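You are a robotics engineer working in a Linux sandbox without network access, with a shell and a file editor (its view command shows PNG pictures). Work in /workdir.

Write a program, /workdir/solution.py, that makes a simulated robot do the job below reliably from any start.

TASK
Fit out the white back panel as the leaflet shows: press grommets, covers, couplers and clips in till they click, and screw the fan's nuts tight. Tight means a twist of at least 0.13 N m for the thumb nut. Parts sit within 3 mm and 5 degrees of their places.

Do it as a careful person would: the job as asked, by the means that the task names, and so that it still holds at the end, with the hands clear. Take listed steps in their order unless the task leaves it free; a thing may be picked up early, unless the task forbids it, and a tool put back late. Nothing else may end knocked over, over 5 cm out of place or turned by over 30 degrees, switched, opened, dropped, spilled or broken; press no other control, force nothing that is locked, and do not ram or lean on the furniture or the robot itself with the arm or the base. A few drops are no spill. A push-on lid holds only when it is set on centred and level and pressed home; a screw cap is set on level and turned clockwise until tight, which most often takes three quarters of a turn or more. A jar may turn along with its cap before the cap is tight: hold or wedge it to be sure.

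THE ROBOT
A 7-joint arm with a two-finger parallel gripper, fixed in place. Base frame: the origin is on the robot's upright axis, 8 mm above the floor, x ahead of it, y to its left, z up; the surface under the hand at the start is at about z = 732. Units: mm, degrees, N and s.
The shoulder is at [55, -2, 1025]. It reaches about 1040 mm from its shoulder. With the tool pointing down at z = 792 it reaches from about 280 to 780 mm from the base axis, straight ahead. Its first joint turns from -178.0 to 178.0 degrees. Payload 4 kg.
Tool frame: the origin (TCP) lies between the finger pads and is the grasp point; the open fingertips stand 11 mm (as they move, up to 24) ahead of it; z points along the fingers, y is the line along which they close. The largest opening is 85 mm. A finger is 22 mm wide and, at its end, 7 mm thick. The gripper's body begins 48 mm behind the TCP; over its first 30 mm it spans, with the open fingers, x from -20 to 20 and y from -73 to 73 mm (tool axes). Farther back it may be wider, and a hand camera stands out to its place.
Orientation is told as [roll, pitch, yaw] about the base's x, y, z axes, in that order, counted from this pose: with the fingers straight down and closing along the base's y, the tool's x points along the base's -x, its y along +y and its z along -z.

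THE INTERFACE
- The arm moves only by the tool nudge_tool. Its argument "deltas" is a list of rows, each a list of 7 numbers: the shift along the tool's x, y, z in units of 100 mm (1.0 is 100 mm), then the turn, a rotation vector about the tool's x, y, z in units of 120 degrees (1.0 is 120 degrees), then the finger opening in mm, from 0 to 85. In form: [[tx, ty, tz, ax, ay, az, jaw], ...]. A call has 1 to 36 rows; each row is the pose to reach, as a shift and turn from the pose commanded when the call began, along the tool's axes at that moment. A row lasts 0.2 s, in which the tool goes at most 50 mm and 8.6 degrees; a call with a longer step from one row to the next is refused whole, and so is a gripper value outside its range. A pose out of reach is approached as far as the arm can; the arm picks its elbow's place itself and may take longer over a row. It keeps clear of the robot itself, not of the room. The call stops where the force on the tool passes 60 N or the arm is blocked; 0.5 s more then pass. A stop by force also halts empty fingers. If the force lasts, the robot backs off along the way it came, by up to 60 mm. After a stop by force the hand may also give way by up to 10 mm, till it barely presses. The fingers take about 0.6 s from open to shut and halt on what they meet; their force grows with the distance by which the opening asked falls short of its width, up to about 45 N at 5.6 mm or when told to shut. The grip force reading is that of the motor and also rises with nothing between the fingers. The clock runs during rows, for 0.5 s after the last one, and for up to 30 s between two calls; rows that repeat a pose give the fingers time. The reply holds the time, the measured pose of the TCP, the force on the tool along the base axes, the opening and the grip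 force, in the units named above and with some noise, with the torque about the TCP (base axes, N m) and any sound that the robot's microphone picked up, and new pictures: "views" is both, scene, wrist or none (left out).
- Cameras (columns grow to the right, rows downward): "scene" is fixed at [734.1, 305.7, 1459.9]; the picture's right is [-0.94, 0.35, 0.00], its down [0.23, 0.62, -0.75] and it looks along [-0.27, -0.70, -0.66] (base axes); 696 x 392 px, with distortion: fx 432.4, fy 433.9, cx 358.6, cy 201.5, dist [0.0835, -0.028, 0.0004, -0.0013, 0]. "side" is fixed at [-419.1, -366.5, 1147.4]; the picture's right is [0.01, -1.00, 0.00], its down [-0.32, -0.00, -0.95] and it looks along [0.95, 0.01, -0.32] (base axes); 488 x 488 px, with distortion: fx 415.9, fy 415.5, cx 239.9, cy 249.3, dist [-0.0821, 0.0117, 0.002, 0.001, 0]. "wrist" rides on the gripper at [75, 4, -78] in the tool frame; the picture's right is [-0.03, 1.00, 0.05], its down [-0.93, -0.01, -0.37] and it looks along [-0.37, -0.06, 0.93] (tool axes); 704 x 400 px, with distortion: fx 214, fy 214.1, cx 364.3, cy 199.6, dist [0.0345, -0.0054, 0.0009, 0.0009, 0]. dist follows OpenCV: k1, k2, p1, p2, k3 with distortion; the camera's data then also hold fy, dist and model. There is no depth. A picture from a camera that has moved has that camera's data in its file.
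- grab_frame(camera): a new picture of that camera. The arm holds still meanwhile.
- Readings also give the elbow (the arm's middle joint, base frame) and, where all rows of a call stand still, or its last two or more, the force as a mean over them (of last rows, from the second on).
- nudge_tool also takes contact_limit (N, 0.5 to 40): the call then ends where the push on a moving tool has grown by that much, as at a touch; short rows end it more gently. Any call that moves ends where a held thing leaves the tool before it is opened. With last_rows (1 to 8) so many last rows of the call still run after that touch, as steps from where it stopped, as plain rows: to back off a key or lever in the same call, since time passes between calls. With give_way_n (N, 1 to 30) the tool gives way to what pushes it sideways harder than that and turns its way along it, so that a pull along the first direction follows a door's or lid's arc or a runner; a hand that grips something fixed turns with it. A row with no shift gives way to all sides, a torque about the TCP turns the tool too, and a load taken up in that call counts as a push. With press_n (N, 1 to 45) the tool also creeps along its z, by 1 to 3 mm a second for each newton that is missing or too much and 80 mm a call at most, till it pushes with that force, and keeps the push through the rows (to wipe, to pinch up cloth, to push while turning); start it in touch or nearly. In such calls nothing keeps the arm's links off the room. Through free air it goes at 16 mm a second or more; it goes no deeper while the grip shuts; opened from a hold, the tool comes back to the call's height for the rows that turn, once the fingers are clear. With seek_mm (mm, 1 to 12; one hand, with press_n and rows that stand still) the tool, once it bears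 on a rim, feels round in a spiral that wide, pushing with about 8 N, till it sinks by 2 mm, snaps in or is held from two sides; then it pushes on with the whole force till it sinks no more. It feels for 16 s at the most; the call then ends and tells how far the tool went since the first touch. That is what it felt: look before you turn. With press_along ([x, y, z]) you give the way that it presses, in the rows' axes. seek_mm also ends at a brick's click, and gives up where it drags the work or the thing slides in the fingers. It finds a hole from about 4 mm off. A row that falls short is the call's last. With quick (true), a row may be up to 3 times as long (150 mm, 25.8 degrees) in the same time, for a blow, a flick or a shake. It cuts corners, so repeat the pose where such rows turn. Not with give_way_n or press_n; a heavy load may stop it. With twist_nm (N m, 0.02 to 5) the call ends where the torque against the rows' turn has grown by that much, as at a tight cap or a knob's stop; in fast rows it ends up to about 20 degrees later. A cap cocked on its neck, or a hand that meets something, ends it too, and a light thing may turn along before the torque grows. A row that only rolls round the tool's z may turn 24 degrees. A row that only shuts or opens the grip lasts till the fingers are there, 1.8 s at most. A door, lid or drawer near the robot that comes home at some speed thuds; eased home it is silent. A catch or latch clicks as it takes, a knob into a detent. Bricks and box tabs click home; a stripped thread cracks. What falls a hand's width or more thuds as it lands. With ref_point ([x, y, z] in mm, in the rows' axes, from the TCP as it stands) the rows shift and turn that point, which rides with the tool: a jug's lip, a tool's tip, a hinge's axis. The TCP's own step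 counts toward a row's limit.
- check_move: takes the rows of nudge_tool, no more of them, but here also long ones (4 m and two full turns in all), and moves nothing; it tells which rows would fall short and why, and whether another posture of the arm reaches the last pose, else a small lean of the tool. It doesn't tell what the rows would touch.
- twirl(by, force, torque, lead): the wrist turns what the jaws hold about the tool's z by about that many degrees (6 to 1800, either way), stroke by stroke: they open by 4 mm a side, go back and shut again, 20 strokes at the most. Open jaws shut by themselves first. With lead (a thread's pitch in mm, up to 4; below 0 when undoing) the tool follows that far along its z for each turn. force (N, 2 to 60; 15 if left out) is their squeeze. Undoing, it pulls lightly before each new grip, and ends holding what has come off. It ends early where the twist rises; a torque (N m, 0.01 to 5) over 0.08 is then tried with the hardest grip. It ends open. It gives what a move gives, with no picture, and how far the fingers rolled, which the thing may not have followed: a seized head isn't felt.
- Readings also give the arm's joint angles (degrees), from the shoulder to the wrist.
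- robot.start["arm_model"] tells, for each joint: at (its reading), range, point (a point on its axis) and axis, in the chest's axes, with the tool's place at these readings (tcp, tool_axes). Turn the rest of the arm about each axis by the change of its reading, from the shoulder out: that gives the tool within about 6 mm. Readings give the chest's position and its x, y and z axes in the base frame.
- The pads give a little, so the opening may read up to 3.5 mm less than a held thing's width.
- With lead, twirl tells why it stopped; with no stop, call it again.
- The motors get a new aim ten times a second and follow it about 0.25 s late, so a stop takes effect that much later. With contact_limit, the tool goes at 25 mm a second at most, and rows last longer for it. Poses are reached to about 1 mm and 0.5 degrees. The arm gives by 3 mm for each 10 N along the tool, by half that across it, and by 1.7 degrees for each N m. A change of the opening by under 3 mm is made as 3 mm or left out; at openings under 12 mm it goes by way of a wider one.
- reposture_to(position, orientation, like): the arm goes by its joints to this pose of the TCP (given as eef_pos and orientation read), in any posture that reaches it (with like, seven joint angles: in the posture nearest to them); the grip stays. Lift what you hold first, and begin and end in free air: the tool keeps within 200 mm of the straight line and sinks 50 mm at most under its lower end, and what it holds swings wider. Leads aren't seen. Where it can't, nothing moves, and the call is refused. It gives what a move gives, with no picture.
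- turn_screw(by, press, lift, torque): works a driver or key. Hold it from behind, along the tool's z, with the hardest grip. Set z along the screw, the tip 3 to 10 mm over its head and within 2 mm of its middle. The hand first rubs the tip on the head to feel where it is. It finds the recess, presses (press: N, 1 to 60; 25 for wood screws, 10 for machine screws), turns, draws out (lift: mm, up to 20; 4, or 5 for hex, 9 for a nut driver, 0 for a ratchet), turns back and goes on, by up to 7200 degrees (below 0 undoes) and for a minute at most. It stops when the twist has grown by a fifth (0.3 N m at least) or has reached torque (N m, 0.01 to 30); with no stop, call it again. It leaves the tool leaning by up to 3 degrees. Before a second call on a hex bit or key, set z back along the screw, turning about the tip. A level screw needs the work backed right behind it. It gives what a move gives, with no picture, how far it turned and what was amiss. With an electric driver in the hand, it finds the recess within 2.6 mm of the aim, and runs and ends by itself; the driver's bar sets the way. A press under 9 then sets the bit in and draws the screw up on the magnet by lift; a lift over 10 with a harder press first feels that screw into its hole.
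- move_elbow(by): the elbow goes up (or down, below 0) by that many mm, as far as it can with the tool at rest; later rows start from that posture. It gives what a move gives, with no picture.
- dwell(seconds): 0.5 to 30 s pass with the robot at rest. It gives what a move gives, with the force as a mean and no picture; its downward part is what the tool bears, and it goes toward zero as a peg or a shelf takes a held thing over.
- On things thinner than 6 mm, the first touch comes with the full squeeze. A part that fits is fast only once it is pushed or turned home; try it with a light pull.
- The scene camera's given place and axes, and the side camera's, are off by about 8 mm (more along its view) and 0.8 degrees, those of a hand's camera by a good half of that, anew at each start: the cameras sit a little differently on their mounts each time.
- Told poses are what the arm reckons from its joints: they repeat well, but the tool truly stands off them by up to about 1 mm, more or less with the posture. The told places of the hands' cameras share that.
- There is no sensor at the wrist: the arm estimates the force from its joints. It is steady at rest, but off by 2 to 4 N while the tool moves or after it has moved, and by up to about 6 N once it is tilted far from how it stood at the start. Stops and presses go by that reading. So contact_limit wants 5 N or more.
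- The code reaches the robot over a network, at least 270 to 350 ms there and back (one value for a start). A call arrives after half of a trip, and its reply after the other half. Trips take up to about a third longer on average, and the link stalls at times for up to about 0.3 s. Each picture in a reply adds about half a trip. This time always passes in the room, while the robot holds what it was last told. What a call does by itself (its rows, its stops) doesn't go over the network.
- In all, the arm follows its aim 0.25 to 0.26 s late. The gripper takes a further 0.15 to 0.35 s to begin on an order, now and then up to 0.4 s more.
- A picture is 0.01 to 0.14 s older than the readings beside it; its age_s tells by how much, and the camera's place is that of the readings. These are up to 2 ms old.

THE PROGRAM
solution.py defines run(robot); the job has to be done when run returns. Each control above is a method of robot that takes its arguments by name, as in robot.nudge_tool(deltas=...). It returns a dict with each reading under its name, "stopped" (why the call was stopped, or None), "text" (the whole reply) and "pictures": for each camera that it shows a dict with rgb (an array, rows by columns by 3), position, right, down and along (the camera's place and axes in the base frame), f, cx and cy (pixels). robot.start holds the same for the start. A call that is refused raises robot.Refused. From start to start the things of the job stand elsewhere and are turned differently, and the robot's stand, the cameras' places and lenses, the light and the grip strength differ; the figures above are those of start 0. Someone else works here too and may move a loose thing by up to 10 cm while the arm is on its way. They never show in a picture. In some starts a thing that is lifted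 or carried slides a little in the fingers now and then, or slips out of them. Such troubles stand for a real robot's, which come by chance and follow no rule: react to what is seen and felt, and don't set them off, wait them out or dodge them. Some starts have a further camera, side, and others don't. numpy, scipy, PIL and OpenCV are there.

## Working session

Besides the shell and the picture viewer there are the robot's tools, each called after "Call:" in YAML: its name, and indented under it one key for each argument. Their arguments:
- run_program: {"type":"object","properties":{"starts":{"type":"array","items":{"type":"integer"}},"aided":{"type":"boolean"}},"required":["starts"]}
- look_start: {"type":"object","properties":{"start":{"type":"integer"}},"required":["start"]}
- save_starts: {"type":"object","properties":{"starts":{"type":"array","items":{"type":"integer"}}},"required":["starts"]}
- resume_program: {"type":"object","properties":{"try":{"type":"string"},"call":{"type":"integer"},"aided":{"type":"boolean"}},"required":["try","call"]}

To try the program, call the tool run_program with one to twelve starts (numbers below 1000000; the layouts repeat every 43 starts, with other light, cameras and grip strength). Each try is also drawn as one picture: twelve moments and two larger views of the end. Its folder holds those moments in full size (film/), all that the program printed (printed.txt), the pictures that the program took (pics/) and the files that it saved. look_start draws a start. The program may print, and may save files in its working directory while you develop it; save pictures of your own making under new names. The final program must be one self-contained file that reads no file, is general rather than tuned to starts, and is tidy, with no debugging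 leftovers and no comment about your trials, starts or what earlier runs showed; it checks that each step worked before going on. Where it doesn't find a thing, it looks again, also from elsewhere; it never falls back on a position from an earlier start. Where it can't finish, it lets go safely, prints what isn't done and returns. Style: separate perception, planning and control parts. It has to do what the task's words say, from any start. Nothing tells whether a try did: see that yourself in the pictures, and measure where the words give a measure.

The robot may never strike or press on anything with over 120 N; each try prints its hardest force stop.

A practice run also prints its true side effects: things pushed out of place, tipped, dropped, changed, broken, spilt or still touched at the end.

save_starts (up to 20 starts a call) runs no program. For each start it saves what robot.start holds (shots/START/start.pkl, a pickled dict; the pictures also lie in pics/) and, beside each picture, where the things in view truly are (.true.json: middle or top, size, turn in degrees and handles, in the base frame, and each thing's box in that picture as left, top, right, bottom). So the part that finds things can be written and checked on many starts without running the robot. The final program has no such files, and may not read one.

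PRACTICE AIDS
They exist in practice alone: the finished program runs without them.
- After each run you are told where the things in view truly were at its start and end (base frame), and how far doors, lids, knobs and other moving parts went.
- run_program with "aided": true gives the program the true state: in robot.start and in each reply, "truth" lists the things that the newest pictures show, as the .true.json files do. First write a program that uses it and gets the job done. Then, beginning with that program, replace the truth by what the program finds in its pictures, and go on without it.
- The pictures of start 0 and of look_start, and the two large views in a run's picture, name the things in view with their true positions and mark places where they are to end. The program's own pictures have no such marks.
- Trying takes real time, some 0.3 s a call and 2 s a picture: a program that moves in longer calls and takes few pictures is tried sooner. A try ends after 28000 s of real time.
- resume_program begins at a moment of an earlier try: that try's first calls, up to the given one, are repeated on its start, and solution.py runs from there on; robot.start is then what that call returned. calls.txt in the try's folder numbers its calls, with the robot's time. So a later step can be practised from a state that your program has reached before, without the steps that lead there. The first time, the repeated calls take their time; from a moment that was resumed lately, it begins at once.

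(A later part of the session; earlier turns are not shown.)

```bash
cd /workdir && ls -la . src dev && wc -l src/*.py
```

```text
.:
total 92
drwxr-xr-x  9 agent agent  4096 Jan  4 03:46 .
drwxr-xr-x 22 root  root   4096 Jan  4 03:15 ..
drwxr-xr-x  2 agent agent  4096 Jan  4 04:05 __pycache__
drwxr-xr-x  2 agent agent  4096 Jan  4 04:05 dev
drwxr-xr-x  2 agent agent  4096 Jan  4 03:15 pics
drwxr-xr-x  6 agent agent  4096 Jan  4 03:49 runs
drwxr-xr-x 69 agent agent  4096 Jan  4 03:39 shots
-rw-r--r--  1 agent agent 52859 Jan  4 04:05 solution.py
drwxr-xr-x  2 agent agent  4096 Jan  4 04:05 src
drwxr-xr-x  3 agent agent  4096 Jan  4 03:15 start0

dev:
total 2336
drwxr-xr-x 2 agent agent    4096 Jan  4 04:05 .
drwxr-xr-x 9 agent agent    4096 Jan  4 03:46 ..
-rw-r--r-- 1 agent agent 1336873 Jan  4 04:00 a.png
-rw-r--r-- 1 agent agent  968966 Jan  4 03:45 b.png
-rwxr-xr-x 1 agent agent     237 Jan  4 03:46 build.sh
-rw-r--r-- 1 agent agent    1060 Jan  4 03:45 common.py
-rw-r--r-- 1 agent agent    1645 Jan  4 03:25 lay.py
-rw-r--r-- 1 agent agent     408 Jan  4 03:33 mont.py
-rw-r--r-- 1 agent agent     743 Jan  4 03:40 t1.py
-rw-r--r-- 1 agent agent    3236 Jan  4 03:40 t2.py
-rw-r--r-- 1 agent agent     796 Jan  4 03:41 t3.py
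-rw-r--r-- 1 agent agent     852 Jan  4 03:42 t4.py
-rw-r--r-- 1 agent agent    1356 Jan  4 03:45 t5.py
-rw-r--r-- 1 agent agent     362 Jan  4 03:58 t6.py
-rw-r--r-- 1 agent agent     868 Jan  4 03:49 t7.py
-rw-r--r-- 1 agent agent    1514 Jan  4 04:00 t8.py
-rw-r--r-- 1 agent agent     718 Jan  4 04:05 t9.py
-rw-r--r-- 1 agent agent    1860 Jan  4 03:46 x3.py
-rw-r--r-- 1 agent agent    2404 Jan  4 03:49 x4.py
-rw-r--r-- 1 agent agent     652 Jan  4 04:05 x5.py
-rw-r--r-- 1 agent agent    2501 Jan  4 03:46 xbase.py
-rw-r--r-- 1 agent agent     794 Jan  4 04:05 xdev.py

src:
total 80
drwxr-xr-x 2 agent agent  4096 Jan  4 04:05 .
drwxr-xr-x 9 agent agent  4096 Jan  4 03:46 ..
-rw-r--r-- 1 agent agent  1609 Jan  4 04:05 a_geom.py
-rw-r--r-- 1 agent agent  2799 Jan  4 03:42 b_view.py
-rw-r--r-- 1 agent agent  6575 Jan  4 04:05 c_shapes.py
-rw-r--r-- 1 agent agent  4281 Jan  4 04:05 d_things.py
-rw-r--r-- 1 agent agent  7451 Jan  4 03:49 e_fit.py
-rw-r--r-- 1 agent agent  4720 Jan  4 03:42 f_panel.py
-rw-r--r-- 1 agent agent  2629 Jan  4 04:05 g_hand.py
-rw-r--r-- 1 agent agent  1837 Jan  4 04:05 h_locate.py
-rw-r--r-- 1 agent agent  5836 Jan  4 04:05 k_plan.py
-rw-r--r-- 1 agent agent  3341 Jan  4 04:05 m_arm.py
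-rw-r--r-- 1 agent agent 10335 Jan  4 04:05 p_job.py
   70 src/a_geom.py
   59 src/b_view.py
  139 src/c_shapes.py
   73 src/d_things.py
  147 src/e_fit.py
   97 src/f_panel.py
   62 src/g_hand.py
   41 src/h_locate.py
  133 src/k_plan.py
   82 src/m_arm.py
  227 src/p_job.py
 1130 total
```

```bash
cd /workdir && cat src/a_geom.py src/b_view.py src/c_shapes.py src/d_things.py
```

```text
from functools import lru_cache

import cv2
import numpy as np
from scipy.optimize import least_squares
from scipy.spatial.transform import Rotation

# ======================================================================================
# Geometry: poses are 4 x 4 matrices, lengths mm, angles degrees
# ======================================================================================

UP = np.array([0.0, 0.0, 1.0])
TOOL_DOWN = np.diag([-1.0, 1.0, -1.0])


def pose(position=(0, 0, 0), rotation=np.eye(3)):
    T = np.eye(4)
    T[:3, :3] = rotation
    T[:3, 3] = position
    return T


def turn(vector):
    return Rotation.from_rotvec(np.asarray(vector, float), degrees=True).as_matrix()


def turn_of(rotation):
    return Rotation.from_matrix(rotation[:3, :3]).as_rotvec(degrees=True)


def flat(x, y, z, yaw=0.0):
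    return pose((x, y, z), turn((0, 0, yaw)))


def twist(six):
    return pose(six[:3], turn(six[3:6]))


def inverse(T):
    return pose(-T[:3, :3].T @ T[:3, 3], T[:3, :3].T)


def apply(T, points):
    return np.asarray(points, float) @ T[:3, :3].T + T[:3, 3]


def raised(T, by):
    return pose((0, 0, by)) @ T


def yaw_of(T):
    return np.degrees(np.arctan2(T[1, 0], T[0, 0]))


def tilt_of(T):
    return np.degrees(np.arccos(np.clip(T[2, 2], -1, 1)))


def wrap(angle, period=360.0):
    return (angle + period / 2) % period - period / 2


def norm(vector):
    return float(np.linalg.norm(vector))


def reading_pose(reply):
    angles = Rotation.from_euler("xyz", reply["orientation"], degrees=True)
    return pose(reply["eef_pos"], angles.as_matrix() @ TOOL_DOWN)


# ======================================================================================
# Perception 1: pictures
# ======================================================================================


class View:
    """A picture with its lens and the pose of its camera in the base frame."""

    def __init__(self, picture):
        self.rgb = np.asarray(picture["rgb"])[..., :3].astype(np.float32)
        self.height, self.width = self.rgb.shape[:2]
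        axes = np.column_stack([picture["right"], picture["down"], picture["along"]])
        self.told = pose(picture["position"], Rotation.from_matrix(axes).as_matrix())
        self.pose = self.told.copy()
        self.focal = np.array([picture["f"], picture.get("fy", picture["f"])], float)
        self.centre = np.array([picture["cx"], picture["cy"]], float)
        self.dist = np.zeros(5)
        given = np.asarray(picture.get("dist", []), float)[:5]
        self.dist[:len(given)] = given
        k1, k2, _, _, k3 = self.dist
        r2 = np.linspace(0, 9, 400)
        folds = 1 + 3 * k1 * r2 + 5 * k2 * r2 ** 2 + 7 * k3 * r2 ** 3 < 0.35
        self.widest = r2[np.argmax(folds)] if folds.any() else r2[-1]
        self.screens = []

    def pixels(self, local):
        """Pixels of points given in the camera's frame, and whether the lens covers them."""
        depth = np.maximum(local[..., 2], 1.0)
        x, y = local[..., 0] / depth, local[..., 1] / depth
        r2 = x * x + y * y
        covered = (local[..., 2] > 1.0) & (r2 < self.widest)
        r2 = np.minimum(r2, self.widest)
        k1, k2, p1, p2, k3 = self.dist
        gain = 1 + r2 * (k1 + r2 * (k2 + r2 * k3))
        u = x * gain + 2 * p1 * x * y + p2 * (r2 + 2 * x * x)
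        v = y * gain + p1 * (r2 + 2 * y * y) + 2 * p2 * x * y
        return np.stack([u, v], -1) * self.focal + self.centre, covered

    def project(self, points):
        return self.pixels(apply(inverse(self.pose), points))

    def shows(self, uv, margin=3):
        return ((uv[..., 0] > margin) & (uv[..., 0] < self.width - 1 - margin)
                & (uv[..., 1] > margin) & (uv[..., 1] < self.height - 1 - margin))

    def sample(self, uv, image=None):
        uv = np.asarray(uv, np.float32)
        grid = uv if uv.ndim == 3 else uv[None]
        out = cv2.remap(self.rgb if image is None else image, grid[..., 0], grid[..., 1],
                        cv2.INTER_CUBIC, borderMode=cv2.BORDER_REPLICATE)
        return out if uv.ndim == 3 else out[0]

    def plan(self, frame, xs, ys):
        """The picture as it would lie on the plane z = 0 of a frame, and where it is valid."""
        gx, gy = np.meshgrid(xs, ys)
        uv, covered = self.project(apply(frame, np.dstack([gx, gy, np.zeros_like(gx)])))
        return self.sample(uv), covered & self.shows(uv, 1)


# ======================================================================================
# Perception 2: shapes, made of upright cylinders and boxes with marks on their faces
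# ======================================================================================

SPACING = 1.2


def segment(start, end, spacing=SPACING):
    """Samples of a straight edge, as rows of point and direction."""
    start, end = np.asarray(start, float), np.asarray(end, float)
    length = norm(end - start)
    inset = min(0.9, 0.4 * length) / length
    along = np.linspace(inset, 1 - inset, max(2, int(length / spacing)))[:, None]
    return np.hstack([start + along * (end - start), np.tile((end - start) / length, (len(along), 1))])


def ring(diameter, z, at=(0, 0), spacing=SPACING):
    a = np.linspace(0, 2 * np.pi, max(16, int(np.pi * diameter / spacing)), endpoint=False)
    r = diameter / 2
    return np.column_stack([at[0] + r * np.cos(a), at[1] + r * np.sin(a), np.full(len(a), z),
                            -np.sin(a), np.cos(a), np.zeros(len(a))])


def corners(width, depth, z, at=(0, 0)):
    return np.array([[at[0] + i * width / 2, at[1] + j * depth / 2, z]
                     for i, j in ((-1, -1), (1, -1), (1, 1), (-1, 1))])


def oblong(width, depth, z, at=(0, 0), spacing=SPACING):
    c = corners(width, depth, z, at)
    return np.vstack([segment(c[i], c[(i + 1) % 4], spacing) for i in range(4)])


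def slab_span(origins, steps, low, high):
    steps = np.where(np.abs(steps) < 1e-9, 1e-9, steps)
    a, b = (low - origins) / steps, (high - origins) / steps
    return np.minimum(a, b), np.maximum(a, b)


def outside(excess):
    """Signed distance from how far points lie beyond a solid along each of its measures."""
    return np.linalg.norm(np.maximum(excess, 0), axis=1) + np.minimum(excess.max(1), 0)


class Box:
    def __init__(self, width, depth, low, high, at=(0, 0), spacing=SPACING):
        self.low = np.array([at[0] - width / 2, at[1] - depth / 2, low], float)
        self.high = np.array([at[0] + width / 2, at[1] + depth / 2, high], float)
        bottom, top = corners(width, depth, low, at), corners(width, depth, high, at)
        self.hull = np.vstack([bottom, top])
        self.rims = np.vstack([oblong(width, depth, low, at, spacing), oblong(width, depth, high, at, spacing)]
                              + [segment(a, b, spacing) for a, b in zip(bottom, top)])

    def edges(self, eye):
        return self.rims

    def cuts(self, origins, steps, skin):
        enter, leave = slab_span(origins, steps, self.low + skin, self.high - skin)
        return np.maximum(enter.max(1), 0) < np.minimum(leave.min(1), 1)

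    def distance(self, points):
        return outside(np.maximum(self.low - points, points - self.high))


class Cylinder:
    def __init__(self, diameter, low, high, at=(0, 0), spacing=SPACING):
        self.radius, self.low, self.high, self.at = diameter / 2, low, high, np.array(at, float)
        self.rims = np.vstack([ring(diameter, z, at, spacing) for z in (low, high)])
        self.hull = np.vstack([ring(diameter, z, at, 5)[:, :3] for z in (low, high)])

    def edges(self, eye):
        toward = eye[:2] - self.at
        if norm(toward) <= self.radius:
            return self.rims
        middle, half = np.arctan2(toward[1], toward[0]), np.arccos(self.radius / norm(toward))
        feet = [self.at + self.radius * np.array([np.cos(a), np.sin(a)]) for a in (middle - half, middle + half)]
        return np.vstack([self.rims] + [segment((*foot, self.low), (*foot, self.high)) for foot in feet])

    def cuts(self, origins, steps, skin):
        enter, leave = slab_span(origins[:, 2], steps[:, 2], self.low + skin, self.high - skin)
        o, d = origins[:, :2] - self.at, steps[:, :2]
        a, b = (d * d).sum(1) + 1e-9, (o * d).sum(1)
        square = b * b - a * ((o * o).sum(1) - (self.radius - skin) ** 2)
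        root = np.sqrt(np.maximum(square, 0))
        enter, leave = np.maximum(enter, (-b - root) / a), np.minimum(leave, (-b + root) / a)
        return (square > 0) & (np.maximum(enter, 0) < np.minimum(leave, 1))

    def distance(self, points):
        radial = np.hypot(*(points[:, :2] - self.at).T) - self.radius
        return outside(np.column_stack([radial, np.maximum(self.low - points[:, 2], points[:, 2] - self.high)]))


def extruded(profile, width):
    """Edges of an outline in y and z that is drawn out along x."""
    ends = [[(x, y, z) for y, z in profile] for x in (-width / 2, width / 2)]
    return np.vstack([segment(end[i - 1], end[i]) for end in ends for i in range(len(end))]
                     + [segment(a, b) for a, b in zip(*ends)])


class Shape:
    """fillers are solids that hide things but whose edges are given among the marks."""

    def __init__(self, solids, marks=(), fillers=()):
        self.edged, self.solids = solids, [*solids, *fillers]
        self.marks = np.vstack(list(marks) + [np.zeros((0, 6))])
        self.hull = np.vstack([solid.hull for solid in self.solids])
        self.skin = np.vstack([self.hull] + [solid.rims[::2, :3] for solid in self.solids])
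        self.middle = (self.hull.min(0) + self.hull.max(0)) / 2
        self.radius = np.linalg.norm(self.hull - self.middle, axis=1).max()

    def distance(self, T, points):
        local = apply(inverse(T), points)
        return np.min([solid.distance(local) for solid in self.solids], axis=0)

    def hides(self, T, points, eye, skin=0.05):
        """Which points this shape, standing at T, hides from the eye."""
        back = inverse(T)
        origins = apply(back, points)
        steps = apply(back, eye) - origins
        return np.any([solid.cuts(origins, steps, skin) for solid in self.solids], axis=0)

    def edges(self, T, eye):
        """The edges that face the eye, as points and directions in the shape's frame."""
        local = apply(inverse(T), eye)
        samples = np.vstack([self.marks] + [solid.edges(local) for solid in self.edged])
        samples = samples[~self.hides(T, apply(T, samples[:, :3]), eye)]
        return samples[:, :3], samples[:, 3:]


def clearance(shape, T, obstacles, enough=15.0):
    """The least distance from a shape at T to the obstacles (shape, pose), counted up to enough."""
    least = enough
    skin, middle = apply(T, shape.skin), apply(T, shape.middle)[None]
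    for other, place in obstacles:
        if other.distance(place, middle)[0] < shape.radius + least:
            least = min(least, other.distance(place, skin).min(), shape.distance(T, apply(place, other.hull)).min())
    return float(least)


# ======================================================================================
# The things of the job. A part's origin is the middle of the face on which it seats;
# the panel's is the middle of its top, with y away from the robot.
# ======================================================================================

PANEL_SIZE = (300.0, 150.0)
PANEL_HOLES = {
    "large grommet": ((-100, 28), (40.9,)), "small grommet": ((-20, 28), (30.9,)),
    "fan": ((85, 25), (33.0,)), "aerial coupler": ((-115, -43), (16.9,)),
    "network coupler": ((-65, -43), (17.0, 21.0)), "video coupler": ((-12, -43), (27.0, 13.0)),
    "clip 1": ((35, -47), (7.0, 11.0)), "clip 2": ((80, -47), (7.0, 11.0)), "clip 3": ((125, -47), (7.0, 11.0)),
}
STUD_PLACES = ((65, 5), (105, 45))
STUD_TOP = 34.0
STUDS = Shape([Cylinder(4, 0, STUD_TOP, at) for at in STUD_PLACES])
TRAY_LEVEL = -12.0
BENCH_LEVEL = -28.0
TRAY_PLACES = ((-285, -10), (285, -10))
TRAY_SIZE = (170.0, 220.0)
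TRAY = Shape([Box(*TRAY_SIZE, BENCH_LEVEL - TRAY_LEVEL, 0, spacing=4)])
CRADLE = Shape([Box(*PANEL_SIZE, -6, 0, spacing=4), Box(324, 174, BENCH_LEVEL, -6, spacing=4)])
BENCH = Shape([Box(3000, 3000, BENCH_LEVEL - 100, BENCH_LEVEL, spacing=1000)])
LEAFLET_SLOPE = 63.0
LEAFLET_ZONE = Shape([Box(900, 300, -100, 0, (0, 150), spacing=1000)])
SQUARE = [(i, j) for i in (-20, 20) for j in (-20, 20)]
MESH = [(i * 8.5, j * 8.5) for i in (-1.5, -0.5, 0.5, 1.5) for j in (-1.5, -0.5, 0.5, 1.5)]
CLIP_PROFILE = [(side * y, z) for side in (1, -1)
                for y, z in [(11, 0), (11, 16), (3.2, 16), (3.2, 13), (6, 13), (6, 4)][::side]]


class Kind:
    """size: the head across x and y; peg: how far it reaches under its seat;
    period: the turn after which it looks the same (0 if round)."""

    def __init__(self, name, shape, size, top, peg, period):
        self.name, self.shape, self.size, self.top, self.peg, self.period = name, shape, size, top, peg, period


KINDS = {kind.name: kind for kind in (
    Kind("large grommet", Shape([Cylinder(48, 0, 8), Cylinder(40, -11, 0)], [ring(32.6, 8)]), (48, 48), 8, 11, 0),
    Kind("small grommet", Shape([Cylinder(38, 0, 8), Cylinder(30, -11, 0)], [ring(22.6, 8)]), (38, 38), 8, 11, 0),
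    Kind("large cover", Shape([Cylinder(44, 0, 8), Cylinder(32, -7, 0)], [ring(40, 10), ring(22, 10)]),
         (44, 44), 10, 7, 0),
    Kind("small cover", Shape([Cylinder(34, 0, 8), Cylinder(22, -7, 0)], [ring(30, 10), ring(16.4, 10)]),
         (34, 34), 10, 7, 0),
    Kind("aerial coupler", Shape([Cylinder(22, 0, 8), Cylinder(9.5, 8, 16), Cylinder(16, -11, 0)]),
         (22, 22), 16, 11, 0),
    Kind("network coupler", Shape([Box(21, 25, 0, 11), Box(16, 20, -11, 0)], [oblong(11.5, 10.5, 11)]),
         (21, 25), 11, 11, 180),
    Kind("video coupler", Shape([Box(31, 17, 0, 11), Box(26, 12, -11, 0)], [oblong(15.5, 5.5, 11)]),
         (31, 17), 11, 11, 180),
    Kind("clip", Shape([Box(6, 10, -10, 0)], [extruded(CLIP_PROFILE, 14)],
                       [Box(14, 22, 0, 4)] + [Box(14, 5, 3, 16, (0, y)) for y in (-8.5, 8.5)]
                       + [Box(14, 7.8, 13, 16, (0, y)) for y in (-7.1, 7.1)]), (14, 22), 16, 10, 180),
    Kind("fan", Shape([Box(50, 50, 0, 15)], [ring(43, 15), ring(14, 15)] + [ring(5, 15, at) for at in SQUARE]),
         (50, 50), 15, 0, 90),
    Kind("guard", Shape([Box(50, 50, 0, 9)], [oblong(6.5, 6.5, 9, at, 3) for at in MESH]
                        + [ring(5, 9, at) for at in SQUARE]), (50, 50), 9, 0, 90),
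    Kind("nut", Shape([Cylinder(17.7, 4, 13), Cylinder(12, 0, 4)], [ring(4.4, 13)]), (18, 18), 13, 0, 0),
)}

# The leaflet's steps in their order: part, kind, and its place on the panel.
STEPS = (
    ("large grommet", "large grommet", (-100, 28, 0)), ("small grommet", "small grommet", (-20, 28, 0)),
    ("large cover", "large cover", (-100, 28, 8)), ("small cover", "small cover", (-20, 28, 8)),
    ("aerial coupler", "aerial coupler", (-115, -43, 0)), ("network coupler", "network coupler", (-65, -43, 0)),
    ("video coupler", "video coupler", (-12, -43, 0)),
    ("clip 1", "clip", (35, -47, 0)), ("clip 2", "clip", (80, -47, 0)), ("clip 3", "clip", (125, -47, 0)),
    ("fan", "fan", (85, 25, 0)), ("guard", "guard", (85, 25, 15)),
    ("nut 1", "nut", (65, 5, 24)), ("nut 2", "nut", (105, 45, 24)),
)
```

```bash
cd /workdir && cat src/e_fit.py src/f_panel.py src/g_hand.py src/h_locate.py
```

```text
# ======================================================================================
# Perception 3: fitting shapes to pictures
# ======================================================================================


def image_normals(view, points, directions):
    """Pixels of edge samples, their unit normals in the picture and whether they are in view."""
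    uv, covered = view.project(points)
    along = view.project(points + 0.2 * directions)[0] - uv
    normals = np.column_stack([along[:, 1], -along[:, 0]])
    normals /= np.linalg.norm(normals, axis=1, keepdims=True) + 1e-9
    return uv, normals, covered & view.shows(uv)


def find_edges(view, uv, normals, reach, signed=False):
    """Offset along each normal to the likeliest edge, and that edge's contrast.
    With signed, only edges that get darker along the normal count."""
    step = 0.25
    s = np.arange(-reach - 1.0, reach + 1.0 + step / 2, step)
    line = uv[:, None] + s[None, :, None] * normals[:, None]
    across = 0.8 * np.column_stack([-normals[:, 1], normals[:, 0]])[:, None]
    profile = (view.sample(line) + view.sample(line + across) + view.sample(line - across)) / 3
    change = profile[:, 6:] - profile[:, :-6]
    contrast = np.maximum(-change.mean(2), 0) if signed else np.sqrt((change ** 2).mean(2))
    before, here, after = contrast[:, :-2], contrast[:, 1:-1], contrast[:, 2:]
    s = s[4:-4]
    merit = np.where((here >= before) & (here > after), here * np.exp(-(s / reach) ** 2), 0)
    rows, best = np.arange(len(uv)), merit.argmax(1)
    a, b, c = before[rows, best], here[rows, best], after[rows, best]
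    offset = s[best] + step * np.clip(0.5 * (a - c) / np.minimum(a - 2 * b + c, -1e-6), -1, 1)
    return offset, np.where(merit[rows, best] > 0, b, 0)


class Match:
    """Edge samples of a model, tied to the edges found for them in one view."""

    def __init__(self, view, T, points, directions, reach, signed=False):
        uv, normals, seen = image_normals(view, apply(T, points), directions @ T[:3, :3].T)
        self.view, self.points, self.normals = view, points[seen], normals[seen]
        self.offset = self.contrast = np.zeros(0)
        if seen.any():
            self.offset, self.contrast = find_edges(view, uv[seen], self.normals, reach, signed)
        self.found = uv[seen] + self.offset[:, None] * self.normals
        least = 25.0 if signed else 3.0
        self.weight = np.clip((self.contrast - least) / (least + 9.0), 0, 1)

    def errors(self, in_camera):
        uv = self.view.pixels(apply(in_camera, self.points))[0]
        return ((uv - self.found) * self.normals).sum(1)


def solve_pose(matches, T, give, scale, anchor):
    """The pose that suits the matches best. give: how far it may depart from the anchor
    along and about the anchor's axes (0 holds it)."""
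    give = np.asarray(give, float)
    free = give > 0
    change = inverse(anchor) @ T
    state = np.r_[change[:3, 3], turn_of(change)] * free
    cameras = [inverse(match.view.pose) @ anchor for match in matches]
    weight = np.concatenate([match.weight for match in matches])

    def errors(x):
        moved = twist(x)
        return np.concatenate([match.errors(camera @ moved) for match, camera in zip(matches, cameras)])

    for _ in range(3):
        e = errors(state)
        slope = np.column_stack([(errors(state + 0.01 * axis) - e) / 0.01 for axis in np.eye(6)[free]])
        w = weight / (1 + (e / scale) ** 2)
        stiffness = 1 / give[free] ** 2
        state[free] -= np.linalg.solve((slope.T * w) @ slope + np.diag(stiffness),
                                       (slope.T * w) @ e + stiffness * state[free])
    return anchor @ twist(state)


def visible_edges(view, shape, T, floor, screens):
    """The shape's edges over the height floor that none of the screens (shape, pose) hides."""
    eye = view.pose[:3, 3]
    points, directions = shape.edges(T, eye)
    world = apply(T, points)
    keep = world[:, 2] > floor - 0.6
    for screen, place in screens:
        keep &= ~screen.hides(place, world, eye, -0.6)
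    return points[keep], directions[keep]


def fit_shape(views, shape, T, give, reaches=(3, 2, 1.5, 1.2), sunk=True, screens=(), anchor=None):
    """Refine a shape's pose. sunk: what lies under its seat is hidden in a hole.
    Returns the pose and the share of its outline that the pictures bear out."""
    anchor = T if anchor is None else anchor
    for reach in (*reaches, None):
        floor = T[2, 3] - 0.03 * np.ptp(shape.hull[:, 0]) if sunk else -np.inf
        matches = [Match(view, T, *visible_edges(view, shape, T, floor, list(screens) + view.screens), reach or 1.5)
                   for view in views]
        if sum(len(match.points) for match in matches) < 20:
            return T, 0.0
        if reach:
            T = solve_pose(matches, T, give, reach / 3, anchor)
    agree = np.concatenate([(np.abs(match.offset) < 0.8) * np.clip(match.contrast / 4 - 0.75, 0, 1)
                            for match in matches])
    return T, float(agree.mean())


def grain_field(rgb, valid, blur):
    """Edge direction (as doubled angle) times a saturating strength, for each pixel."""
    smooth = cv2.GaussianBlur(np.sqrt(np.maximum(rgb, 0) + 8), (0, 0), 0.7)
    gx, gy = (cv2.Sobel(smooth, cv2.CV_32F, i, j, ksize=3) / 8 for i, j in ((1, 0), (0, 1)))
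    xx, yy, xy = (gx * gx).mean(2), (gy * gy).mean(2), (gx * gy).mean(2)
    field = np.dstack([xx - yy, 2 * xy]) / (xx + yy + 0.12 ** 2)[..., None]
    field[cv2.erode(valid.astype(np.uint8), np.ones((3, 3), np.uint8)) == 0] = 0
    return cv2.GaussianBlur(field, (0, 0), blur)


def peaks(score, count, apart):
    score, found = score.copy(), []
    for _ in range(count):
        row, column = np.unravel_index(score.argmax(), score.shape)
        found.append((row, column, float(score[row, column])))
        score[max(row - apart, 0):row + apart + 1, max(column - apart, 0):column + apart + 1] = -9
    return found


def propose(view, kind, frame, half, count):
    """Likely poses of an upright part that seats on the frame's plane, within half (x, y) of its origin."""
    cell = 0.75
    rim = int(np.hypot(*kind.size) / 2 / cell) + 2
    xs, ys = (np.arange(-int(h / cell) - rim, int(h / cell) + rim + 1) * cell for h in half)
    samples = np.vstack([kind.shape.marks] + [solid.rims for solid in kind.shape.edged])
    samples = samples[np.abs(samples[:, 5]) < 0.5]
    levels, counts = np.unique(samples[samples[:, 2] > 7.5, 2], return_counts=True)
    yaws = np.arange(0, kind.period, 5.0) if kind.period else [0.0]
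    scores = 0
    for level in levels[counts > 0.15 * counts.sum()]:
        field = grain_field(*view.plan(frame @ flat(0, 0, level), xs, ys), blur=0.8)
        face = samples[samples[:, 2] == level]
        maps = []
        for yaw in yaws:
            spot = np.round(face[:, :3] @ turn((0, 0, yaw)).T / cell).astype(int) + rim
            angle = 2 * (np.arctan2(face[:, 4], face[:, 3]) + np.radians(yaw + 90))
            stencil = np.zeros((2 * rim + 1, 2 * rim + 1, 2), np.float32)
            np.add.at(stencil, (spot[:, 1], spot[:, 0]), np.column_stack([np.cos(angle), np.sin(angle)]))
            maps.append(cv2.matchTemplate(field, stencil, cv2.TM_CCORR))
        scores = scores + np.array(maps)
    return [frame @ flat(xs[column + rim], ys[row + rim], 0, yaws[scores[:, row, column].argmax()])
            for row, column, _ in peaks(scores.max(0), count, int(4 / cell))]


# ======================================================================================
# Perception 4: the panel, and the hand camera's true seat
# ======================================================================================

SEARCH_HEIGHT = 768.0
PANEL_GIVE = (30, 30, 30, 5, 5, 10)


def panel_edges(covered=()):
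    """Edge samples of the panel's top; each has the white on its left."""
    outline = oblong(*PANEL_SIZE, 0, spacing=4.0)
    holes = np.vstack([ring(size[0], 0, at, 1.5) if len(size) == 1 else oblong(*size, 0, at)
                       for name, (at, size) in PANEL_HOLES.items() if name not in covered])
    samples = np.vstack([outline, holes * [1, 1, 1, -1, -1, -1]])
    return samples[:, :3], samples[:, 3:]


def match_panel(view, T, reach, screens=()):
    points, directions = panel_edges()
    keep = np.ones(len(points), bool)
    for screen, place in [(STUDS, T)] + list(screens) + view.screens:
        keep &= ~screen.hides(place, apply(T, points), view.pose[:3, 3], -1.5)
    return Match(view, T, points[keep], -directions[keep], reach, signed=True)


def fit_panel(view, T, reaches, give=PANEL_GIVE, screens=()):
    """Refine the panel's pose. Returns it and the share of its edges that the picture bears out."""
    anchor = T
    for reach in reaches:
        match = match_panel(view, T, reach, screens)
        if match.weight.sum() < 40:
            return T, 0.0
        T = solve_pose([match], T, give, reach / 4, anchor)
    match = match_panel(view, T, 2, screens)
    return T, float(np.mean((np.abs(match.offset) < 1.0) & (match.weight > 0))) if len(match.points) else 0.0


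def panel_stencil(yaw, cell):
    half = int(195 / cell)
    grid = np.arange(-3 * half - 1, 3 * half + 2) * cell / 3
    x, y, _ = np.moveaxis(np.dstack([*np.meshgrid(grid, grid), np.zeros((len(grid),) * 2)]) @ turn((0, 0, yaw)), 2, 0)
    beyond = np.maximum(np.abs(x) - PANEL_SIZE[0] / 2, np.abs(y) - PANEL_SIZE[1] / 2)
    stencil = np.where(beyond < 0, np.where(beyond > -12, 1.0, 0.25), np.where(beyond < 12, -1.0, 0.0))
    for at, size in PANEL_HOLES.values():
        stencil[np.hypot(x - at[0], y - at[1]) < np.mean(size) / 2] = -2.5
    stencil -= (beyond < 12) * stencil.sum() / (beyond < 12).sum()
    return cv2.resize(stencil.astype(np.float32), (2 * half + 1,) * 2, interpolation=cv2.INTER_AREA)


def search_panel(view, middle, half, height):
    """The likeliest panel within half of middle (x, y) at about that height, and its share."""
    cell = 5.0
    grid = np.arange(-half - 200, half + 200, cell)
    rgb, valid = view.plan(flat(*middle, height), grid, grid)
    if valid.sum() < 500:
        return None, 0.0
    light = np.log(np.maximum(rgb.min(2), 0) + 20)
    light[~valid] = np.median(light[valid])
    yaws = np.arange(0, 360, 4.0)
    scores = np.array([cv2.matchTemplate(light, panel_stencil(yaw, cell), cv2.TM_CCORR) for yaw in yaws])
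    rim = (len(grid) - scores.shape[1]) // 2
    fits = []
    for row, column, _ in peaks(scores.max(0), 3, 10):
        for flip in (0, 180):
            guess = flat(middle[0] + grid[column + rim], middle[1] + grid[row + rim], height,
                         yaws[scores[:, row, column].argmax()] + flip)
            px = np.mean(view.focal) / norm(guess[:3, 3] - view.pose[:3, 3])
            reaches = [max(2.0, mm * px) for mm in (12, 9, 6, 4, 2, 1)]
            T, share = fit_panel(view, guess, reaches, (30, 30, 15, 1, 1, 10))
            fits.append((share * holes_dark(view, T), T))
    share, T = max(fits, key=lambda fit: fit[0])
    return T, share


def holes_dark(view, T):
    """The share of the panel's large holes that look darker than the top beside them."""
    middles = np.array([(*at, 0) for at, size in PANEL_HOLES.values() if min(size) > 12])
    uv, covered = view.project(apply(T, middles))
    beside = view.project(apply(T, middles * [1, 0, 0] + [0, -15, 0]))[0]
    dark = view.sample(uv).mean(1) < 0.75 * view.sample(beside).mean(1)
    return float(np.mean(dark & covered & view.shows(uv)))


def calibrate(views, sightings):
    """From the panel as sighted in views from several poses: the camera's true seat relative
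    to its told one, the panel's pose, and the mean misfit in mm."""
    seen = [inverse(view.pose) @ T for view, T in zip(views, sightings)]
    first = sightings[0]

    def misfit(x):
        gaps = [inverse(first @ twist(x[6:])) @ view.told @ twist(x[:6]) @ local for view, local in zip(views, seen)]
        return np.concatenate([np.r_[gap[:3, 3], 2.5 * turn_of(gap)] for gap in gaps])

    best = least_squares(misfit, np.zeros(12), loss="soft_l1", f_scale=0.5)
    return twist(best.x[:6]), first @ twist(best.x[6:]), float(np.abs(best.fun).mean())


# ======================================================================================
# The hand's own shape, and the scene as it is known
# ======================================================================================


def tip_reach(gap):
    """How far the fingertips stand ahead of the TCP at this opening."""
    return np.sqrt(57.15 ** 2 - (gap / 2 - 4.9) ** 2) - 32.7


@lru_cache(maxsize=None)
def fingers(gap):
    tip = tip_reach(gap)
    return Shape([Box(width, thick, tip - far, tip - near, (0, side * (gap / 2 + out + thick / 2)), spacing)
                  for width, thick, out, near, far, spacing in ((22, 7, 0, 0, 38, 1.2), (18, 7, 7, 8, 38, 2),
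                                                                (38, 34, 0, 38, 72, 4))
                  for side in (-1, 1)])


@lru_cache(maxsize=None)
def housing(eye):
    """The gripper's body, the wrist and the hand camera, whose lens is at eye in the tool frame."""
    return Shape([Box(40, 146, -110, -48, spacing=5), Cylinder(92, -200, -85, spacing=5),
                  Cylinder(100, -330, -200, spacing=5), Box(60, 90, -230, -170, (60, 0), spacing=5),
                  Box(56, 50, eye[2] - 45, eye[2] + 10, (eye[0], eye[1]), spacing=4)])


class Part:
    def __init__(self, name, kind, place):
        self.name, self.kind, self.place = name, KINDS[kind], place
        self.pose = None
        self.done = False


class Scene:
    def __init__(self, panel):
        self.panel = panel
        self.trays = [panel @ flat(*at, TRAY_LEVEL) for at in TRAY_PLACES]
        self.leaflet = (LEAFLET_ZONE, panel @ pose((0, 102, BENCH_LEVEL), turn((LEAFLET_SLOPE, 0, 0))))
        self.parts = [Part(*step) for step in STEPS]

    def boards(self):
        return [(BENCH, self.panel), (CRADLE, self.panel)] + [(TRAY, tray) for tray in self.trays]

    def others(self, part=None):
        """The studs and all known parts but this one."""
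        return [(STUDS, self.panel)] + [(other.kind.shape, other.pose) for other in self.parts
                                        if other is not part and other.pose is not None]

    def obstacles(self, part=None):
        return self.boards() + [self.leaflet] + self.others(part)

    def goal(self, part):
        return self.panel @ flat(*part.place)

    def ground(self, position):
        """The height of the board or bench under a position."""
        column = np.array([(*position[:2], self.panel[2, 3] + z) for z in np.arange(-0.25, -40, -0.5)])
        solid = np.any([shape.distance(T, column) < 0 for shape, T in self.boards()], axis=0)
        return column[solid.argmax(), 2] + 0.25


# ======================================================================================
# Perception 5: finding parts
# ======================================================================================

SURE = 0.6


def upright_give(kind, height=1.0):
    return (5, 5, height, 0, 0, 8 if kind.period else 0)


def find_upright(views, kind, frame, half, screens, sunk=True):
    """Distinct upright parts that seat on the frame's plane, as (share, pose), best first."""
    fits = [fit_shape(views, kind.shape, guess, upright_give(kind), sunk=sunk, screens=screens)[::-1]
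            for view in views for guess in propose(view, kind, frame, half, 6)]
    found = []
    for share, T in sorted(fits, key=lambda fit: -fit[0]):
        if share > SURE and all(norm(T[:3, 3] - other[:3, 3]) > min(kind.size) for _, other in found):
            found.append((share, T))
    return found


def find_in_hand(view, kind, tool, hold):
    """Where a part sits in the fingers, in the tool frame, and the share of it that is seen.
    One picture hardly tells the distance; that is settled by taking a slide to go downward."""
    expected = tool @ hold
    axes = pose(expected[:3, 3], tool[:3, :3])
    local = inverse(axes) @ expected
    fits = []
    for slide in (0, 2, 4, 6.5, 9):
        start = raised(expected, -slide)
        T, share = fit_shape([view], kind.shape, start, (4, 4, 4, 3, 3, 2 if kind.period else 0), sunk=False)
        fits.append((share - 0.004 * slide, T))
    share, T = max(fits, key=lambda fit: fit[0])
    ray = T[:3, 3] + T[:3, 2] * kind.top - view.pose[:3, 3]
    ray /= norm(ray)
    weights = np.array([1 / 0.4, 1 / 0.4, 1 / 4.0])
    along = -np.dot(weights * (T[:3, 3] - expected[:3, 3]), weights * ray) / np.dot(weights * ray, weights * ray)
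    return inverse(tool) @ pose(along * ray) @ T, share
```

```bash
cd /workdir && cat src/k_plan.py src/m_arm.py
```

```text
# ======================================================================================
# Planning: holds, stances and ways
# ======================================================================================

SHOULDER = np.array([60.0, 0.0, 1025.0])
WRIST_BEHIND_TCP = 309.5
EASY_REACH = 714.0
PLAY = 9.0


def attitude(yaw, lean=0.0):
    """The tool pointing down, its camera toward yaw + 180, leant about the closing line
    so that the fingers point toward the camera's side."""
    return turn((0, 0, yaw)) @ TOOL_DOWN @ turn((0, lean, 0))


def bearing(position):
    return np.degrees(np.arctan2(position[1] - SHOULDER[1], position[0] - SHOULDER[0]))


def yaw_and_lean(T):
    """The tool's yaw, counted so that the last joint stays within its range, and its lean."""
    middle = bearing(T[:3, 3]) + 180
    yaw = middle + wrap(np.degrees(np.arctan2(-T[0, 1], T[1, 1])) - middle)
    return yaw, turn_of(attitude(yaw).T @ T[:3, :3])[1]


def wrist_roll(T):
    return yaw_and_lean(T)[0] - bearing(T[:3, 3]) - 180


def reachable(T):
    wrist = T[:3, 3] - WRIST_BEHIND_TCP * T[:3, 2]
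    return norm(wrist - SHOULDER) < EASY_REACH and abs(wrist_roll(T)) < 155


def line(start, goal, step, swing=7.5):
    """Poses from start (left out) to goal, at most step mm and swing degrees apart."""
    angles = np.array([yaw_and_lean(T) for T in (start, goal)])
    rests = np.array([turn_of(attitude(*a).T @ T[:3, :3]) for a, T in zip(angles, (start, goal))])
    shift = goal[:3, 3] - start[:3, 3]
    count = int(np.ceil(max(norm(shift) / step, norm(angles[1] - angles[0]) / swing, 1)))
    return [pose(start[:3, 3] + u * shift, attitude(*((1 - u, u) @ angles)) @ turn((1 - u, u) @ rests))
            for u in np.arange(1, count + 1) / count]


class Hold:
    """A way to have a part in the fingers: its pose in the tool frame and its width there."""

    def __init__(self, in_tool, width, cost=0.0):
        self.in_tool, self.width, self.cost = in_tool, width, cost

    def tool(self, part_pose):
        return part_pose @ inverse(self.in_tool)


def symmetries(kind):
    return [flat(0, 0, 0, yaw) for yaw in np.arange(0, 360, kind.period or 15)]


def upright_holds(kind):
    """Holds on the head of an upright part, the plainest first."""
    over_seat = 4.0 if kind.name in ("fan", "nut") else 1.5
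    for lean in (0, 7, -7, 13, -13, 19, -19, 26, 33):
        for across in (0, 1) if kind.period == 180 else (0,):
            rotation = attitude(90 - 90 * across, lean)
            width = kind.size[across]
            aside = -np.sign(lean) * min(abs(lean) / 2.5, 5.0) * (kind.period == 0)
            tip = rotation[:, 0] * -aside
            tip[2] = over_seat + 11 * abs(np.sin(np.radians(lean)))
            tool = pose(tip - tip_reach(width) * rotation[:, 2], rotation)
            yield Hold(inverse(tool), width, abs(lean) / 3 + 0.5 * across)


class Planner:
    def __init__(self, scene, eye):
        self.scene = scene
        self.eye = eye
        self.housing = housing(tuple(np.round(eye)))

    def room(self, tool, gap, obstacles):
        """The hand's clearance; its housing, known less well, has to keep 4 mm more."""
        return min(clearance(fingers(round(gap)), tool, obstacles), clearance(self.housing, tool, obstacles) - 4)

    def stance_cost(self, tool, width, obstacles):
        """How awkward it is to open or shut the fingers there; inf if it can't be done."""
        if not (reachable(tool) and reachable(raised(tool, 45))):
            return np.inf
        if min(self.room(tool, gap, obstacles) for gap in (width, width + PLAY)) < 0.3:
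            return np.inf
        near = self.room(raised(tool, 4), width + PLAY, obstacles)
        return (wrist_roll(tool) / 110) ** 2 + 1.5 * max(0.0, 4.5 - near)

    def transfer(self, part):
        """The best hold for an upright part, the part's pose in it and the one in which it is to end."""
        kind, obstacles, goal = part.kind, self.scene.obstacles(part), self.scene.goal(part)
        start = part.pose @ flat(0, 0, 0, -wrap(yaw_of(part.pose) - yaw_of(goal), kind.period or 360) * (kind.period == 0))
        best = (np.inf, None)
        for hold in upright_holds(kind):
            if hold.cost > best[0]:
                continue
            ends = [[(self.stance_cost(hold.tool(T @ S), hold.width, obstacles), T @ S) for S in symmetries(kind)]
                    for T in (start, goal)]
            for pick_cost, pick in ends[0]:
                for put_cost, put in ends[1]:
                    swing = abs(wrap(yaw_of(put) - yaw_of(pick)))
                    cost = hold.cost + pick_cost + put_cost + swing / 200 + 20 * (kind.period > 0 and swing > 46)
                    if cost < best[0]:
                        best = (cost, (hold, pick, put))
        return best[1]

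    def way(self, start, goal, gap, part=None, hold=None):
        """Waypoints up, across and down that keep the hand, and the part in its hold, clear of things."""
        obstacles = self.scene.obstacles(part if hold else None)
        lowest = max(start[2, 3], goal[2, 3])
        for height in lowest + np.r_[0:60:3, 60:200:10]:
            ends = [raised(T, height - T[2, 3]) for T in (start, goal)]
            steps = [ends[0]] + line(*ends, 8, 10)
            if all(self.room(T, gap, obstacles) > 6
                   and (hold is None or clearance(part.kind.shape, T @ hold.in_tool, obstacles) > 5) for T in steps):
                break
        return ends + [goal]

    def vantage(self, point, height, yaw):
        """A tool pose that puts the hand camera that high over a point."""
        for lean in range(0, 45, 4):
            rotation = attitude(yaw, lean)
            tool = pose(point + height * UP - rotation @ self.eye, rotation)
            if reachable(tool):
                break
        return tool


# ======================================================================================
# Control 1: the arm
# ======================================================================================


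class Arm:
    def __init__(self, robot):
        self.robot = robot
        self.jaw = 85.0
        self.snaps = 0
        self.seat = np.eye(4)
        self.note(robot.start)

    def note(self, reply):
        self.reply = reply
        self.pose = reading_pose(reply)
        self.gap = reply["finger_gap"]
        self.force = np.array(reply.get("mean force", reply["wrist_force"]), float)
        self.snaps += any(word in str(reply.get("heard", "")) for word in ("snap", "click"))
        return reply

    def look(self):
        view = View(self.robot.grab_frame(camera="wrist")["pictures"]["wrist"])
        view.pose = view.told @ self.seat
        view.screens = [(fingers(round(self.gap)), self.pose)]
        return view

    def run(self, poses, **options):
        """Go through the poses, one a row. The rows count from the pose as it reads now."""
        back = inverse(self.pose)
        rows = [[*map(float, (back @ T)[:3, 3] / 100), *map(float, turn_of(back @ T) / 120), float(self.jaw)]
                for T in poses]
        return self.note(self.robot.nudge_tool(deltas=rows, views="none", **options))

    def move(self, *goals, step=35.0, rest=2, **options):
        """Go through the goals along straight lines. Returns False if something stopped the arm."""
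        poses = []
        for goal in goals:
            poses += line(poses[-1] if poses else self.pose, goal, step)
        poses += [poses[-1]] * rest
        while poses:
            count = min(len(poses), 36)
            while abs(yaw_and_lean(poses[count - 1])[0] - yaw_and_lean(self.pose)[0]) > 160:
                count -= 1
            if self.run(poses[:count], **options)["stopped"]:
                return False
            poses = poses[count:]
        return True

    def trim(self, goal, within=0.22):
        """Come to the goal exactly. Each pass comes in the same way, so the joints' drag repeats."""
        aside = turn((0, 0, bearing(goal[:3, 3]))) @ (0, 1.5, 0) + 4 * UP
        for _ in range(4):
            self.run([pose(aside) @ goal] * 2 + [pose(aside / 2) @ goal] + [goal] * 2)
            if norm(self.pose[:2, 3] - goal[:2, 3]) < within:
                break

    def touch(self, goal, limit=5.0):
        """Go slowly to the goal. Returns True if the tool met something on the way."""
        return not self.move(goal, step=1.5, rest=1, contact_limit=limit)

    def press(self, force, rows=8, **options):
        """Push straight down with that force."""
        down = [float(x) for x in self.pose[:3, :3].T @ -UP]
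        self.run([self.pose] * rows, press_n=float(force), press_along=down, **options)

    def ease(self):
        """Take a push off, so that the tool stays where it is when the fingers open."""
        for _ in range(3):
            if self.force[2] > 4:
                self.press(1.0)

    def grip(self, jaw):
        self.jaw = float(np.clip(jaw, 0, 85))
        self.run([self.pose] * 3)

    def straighten(self):
        """Bring the elbow back up where it has drifted aside."""
        if abs(self.reply["joint angles"][2]) > 20:
            self.note(self.robot.move_elbow(by=200))
```

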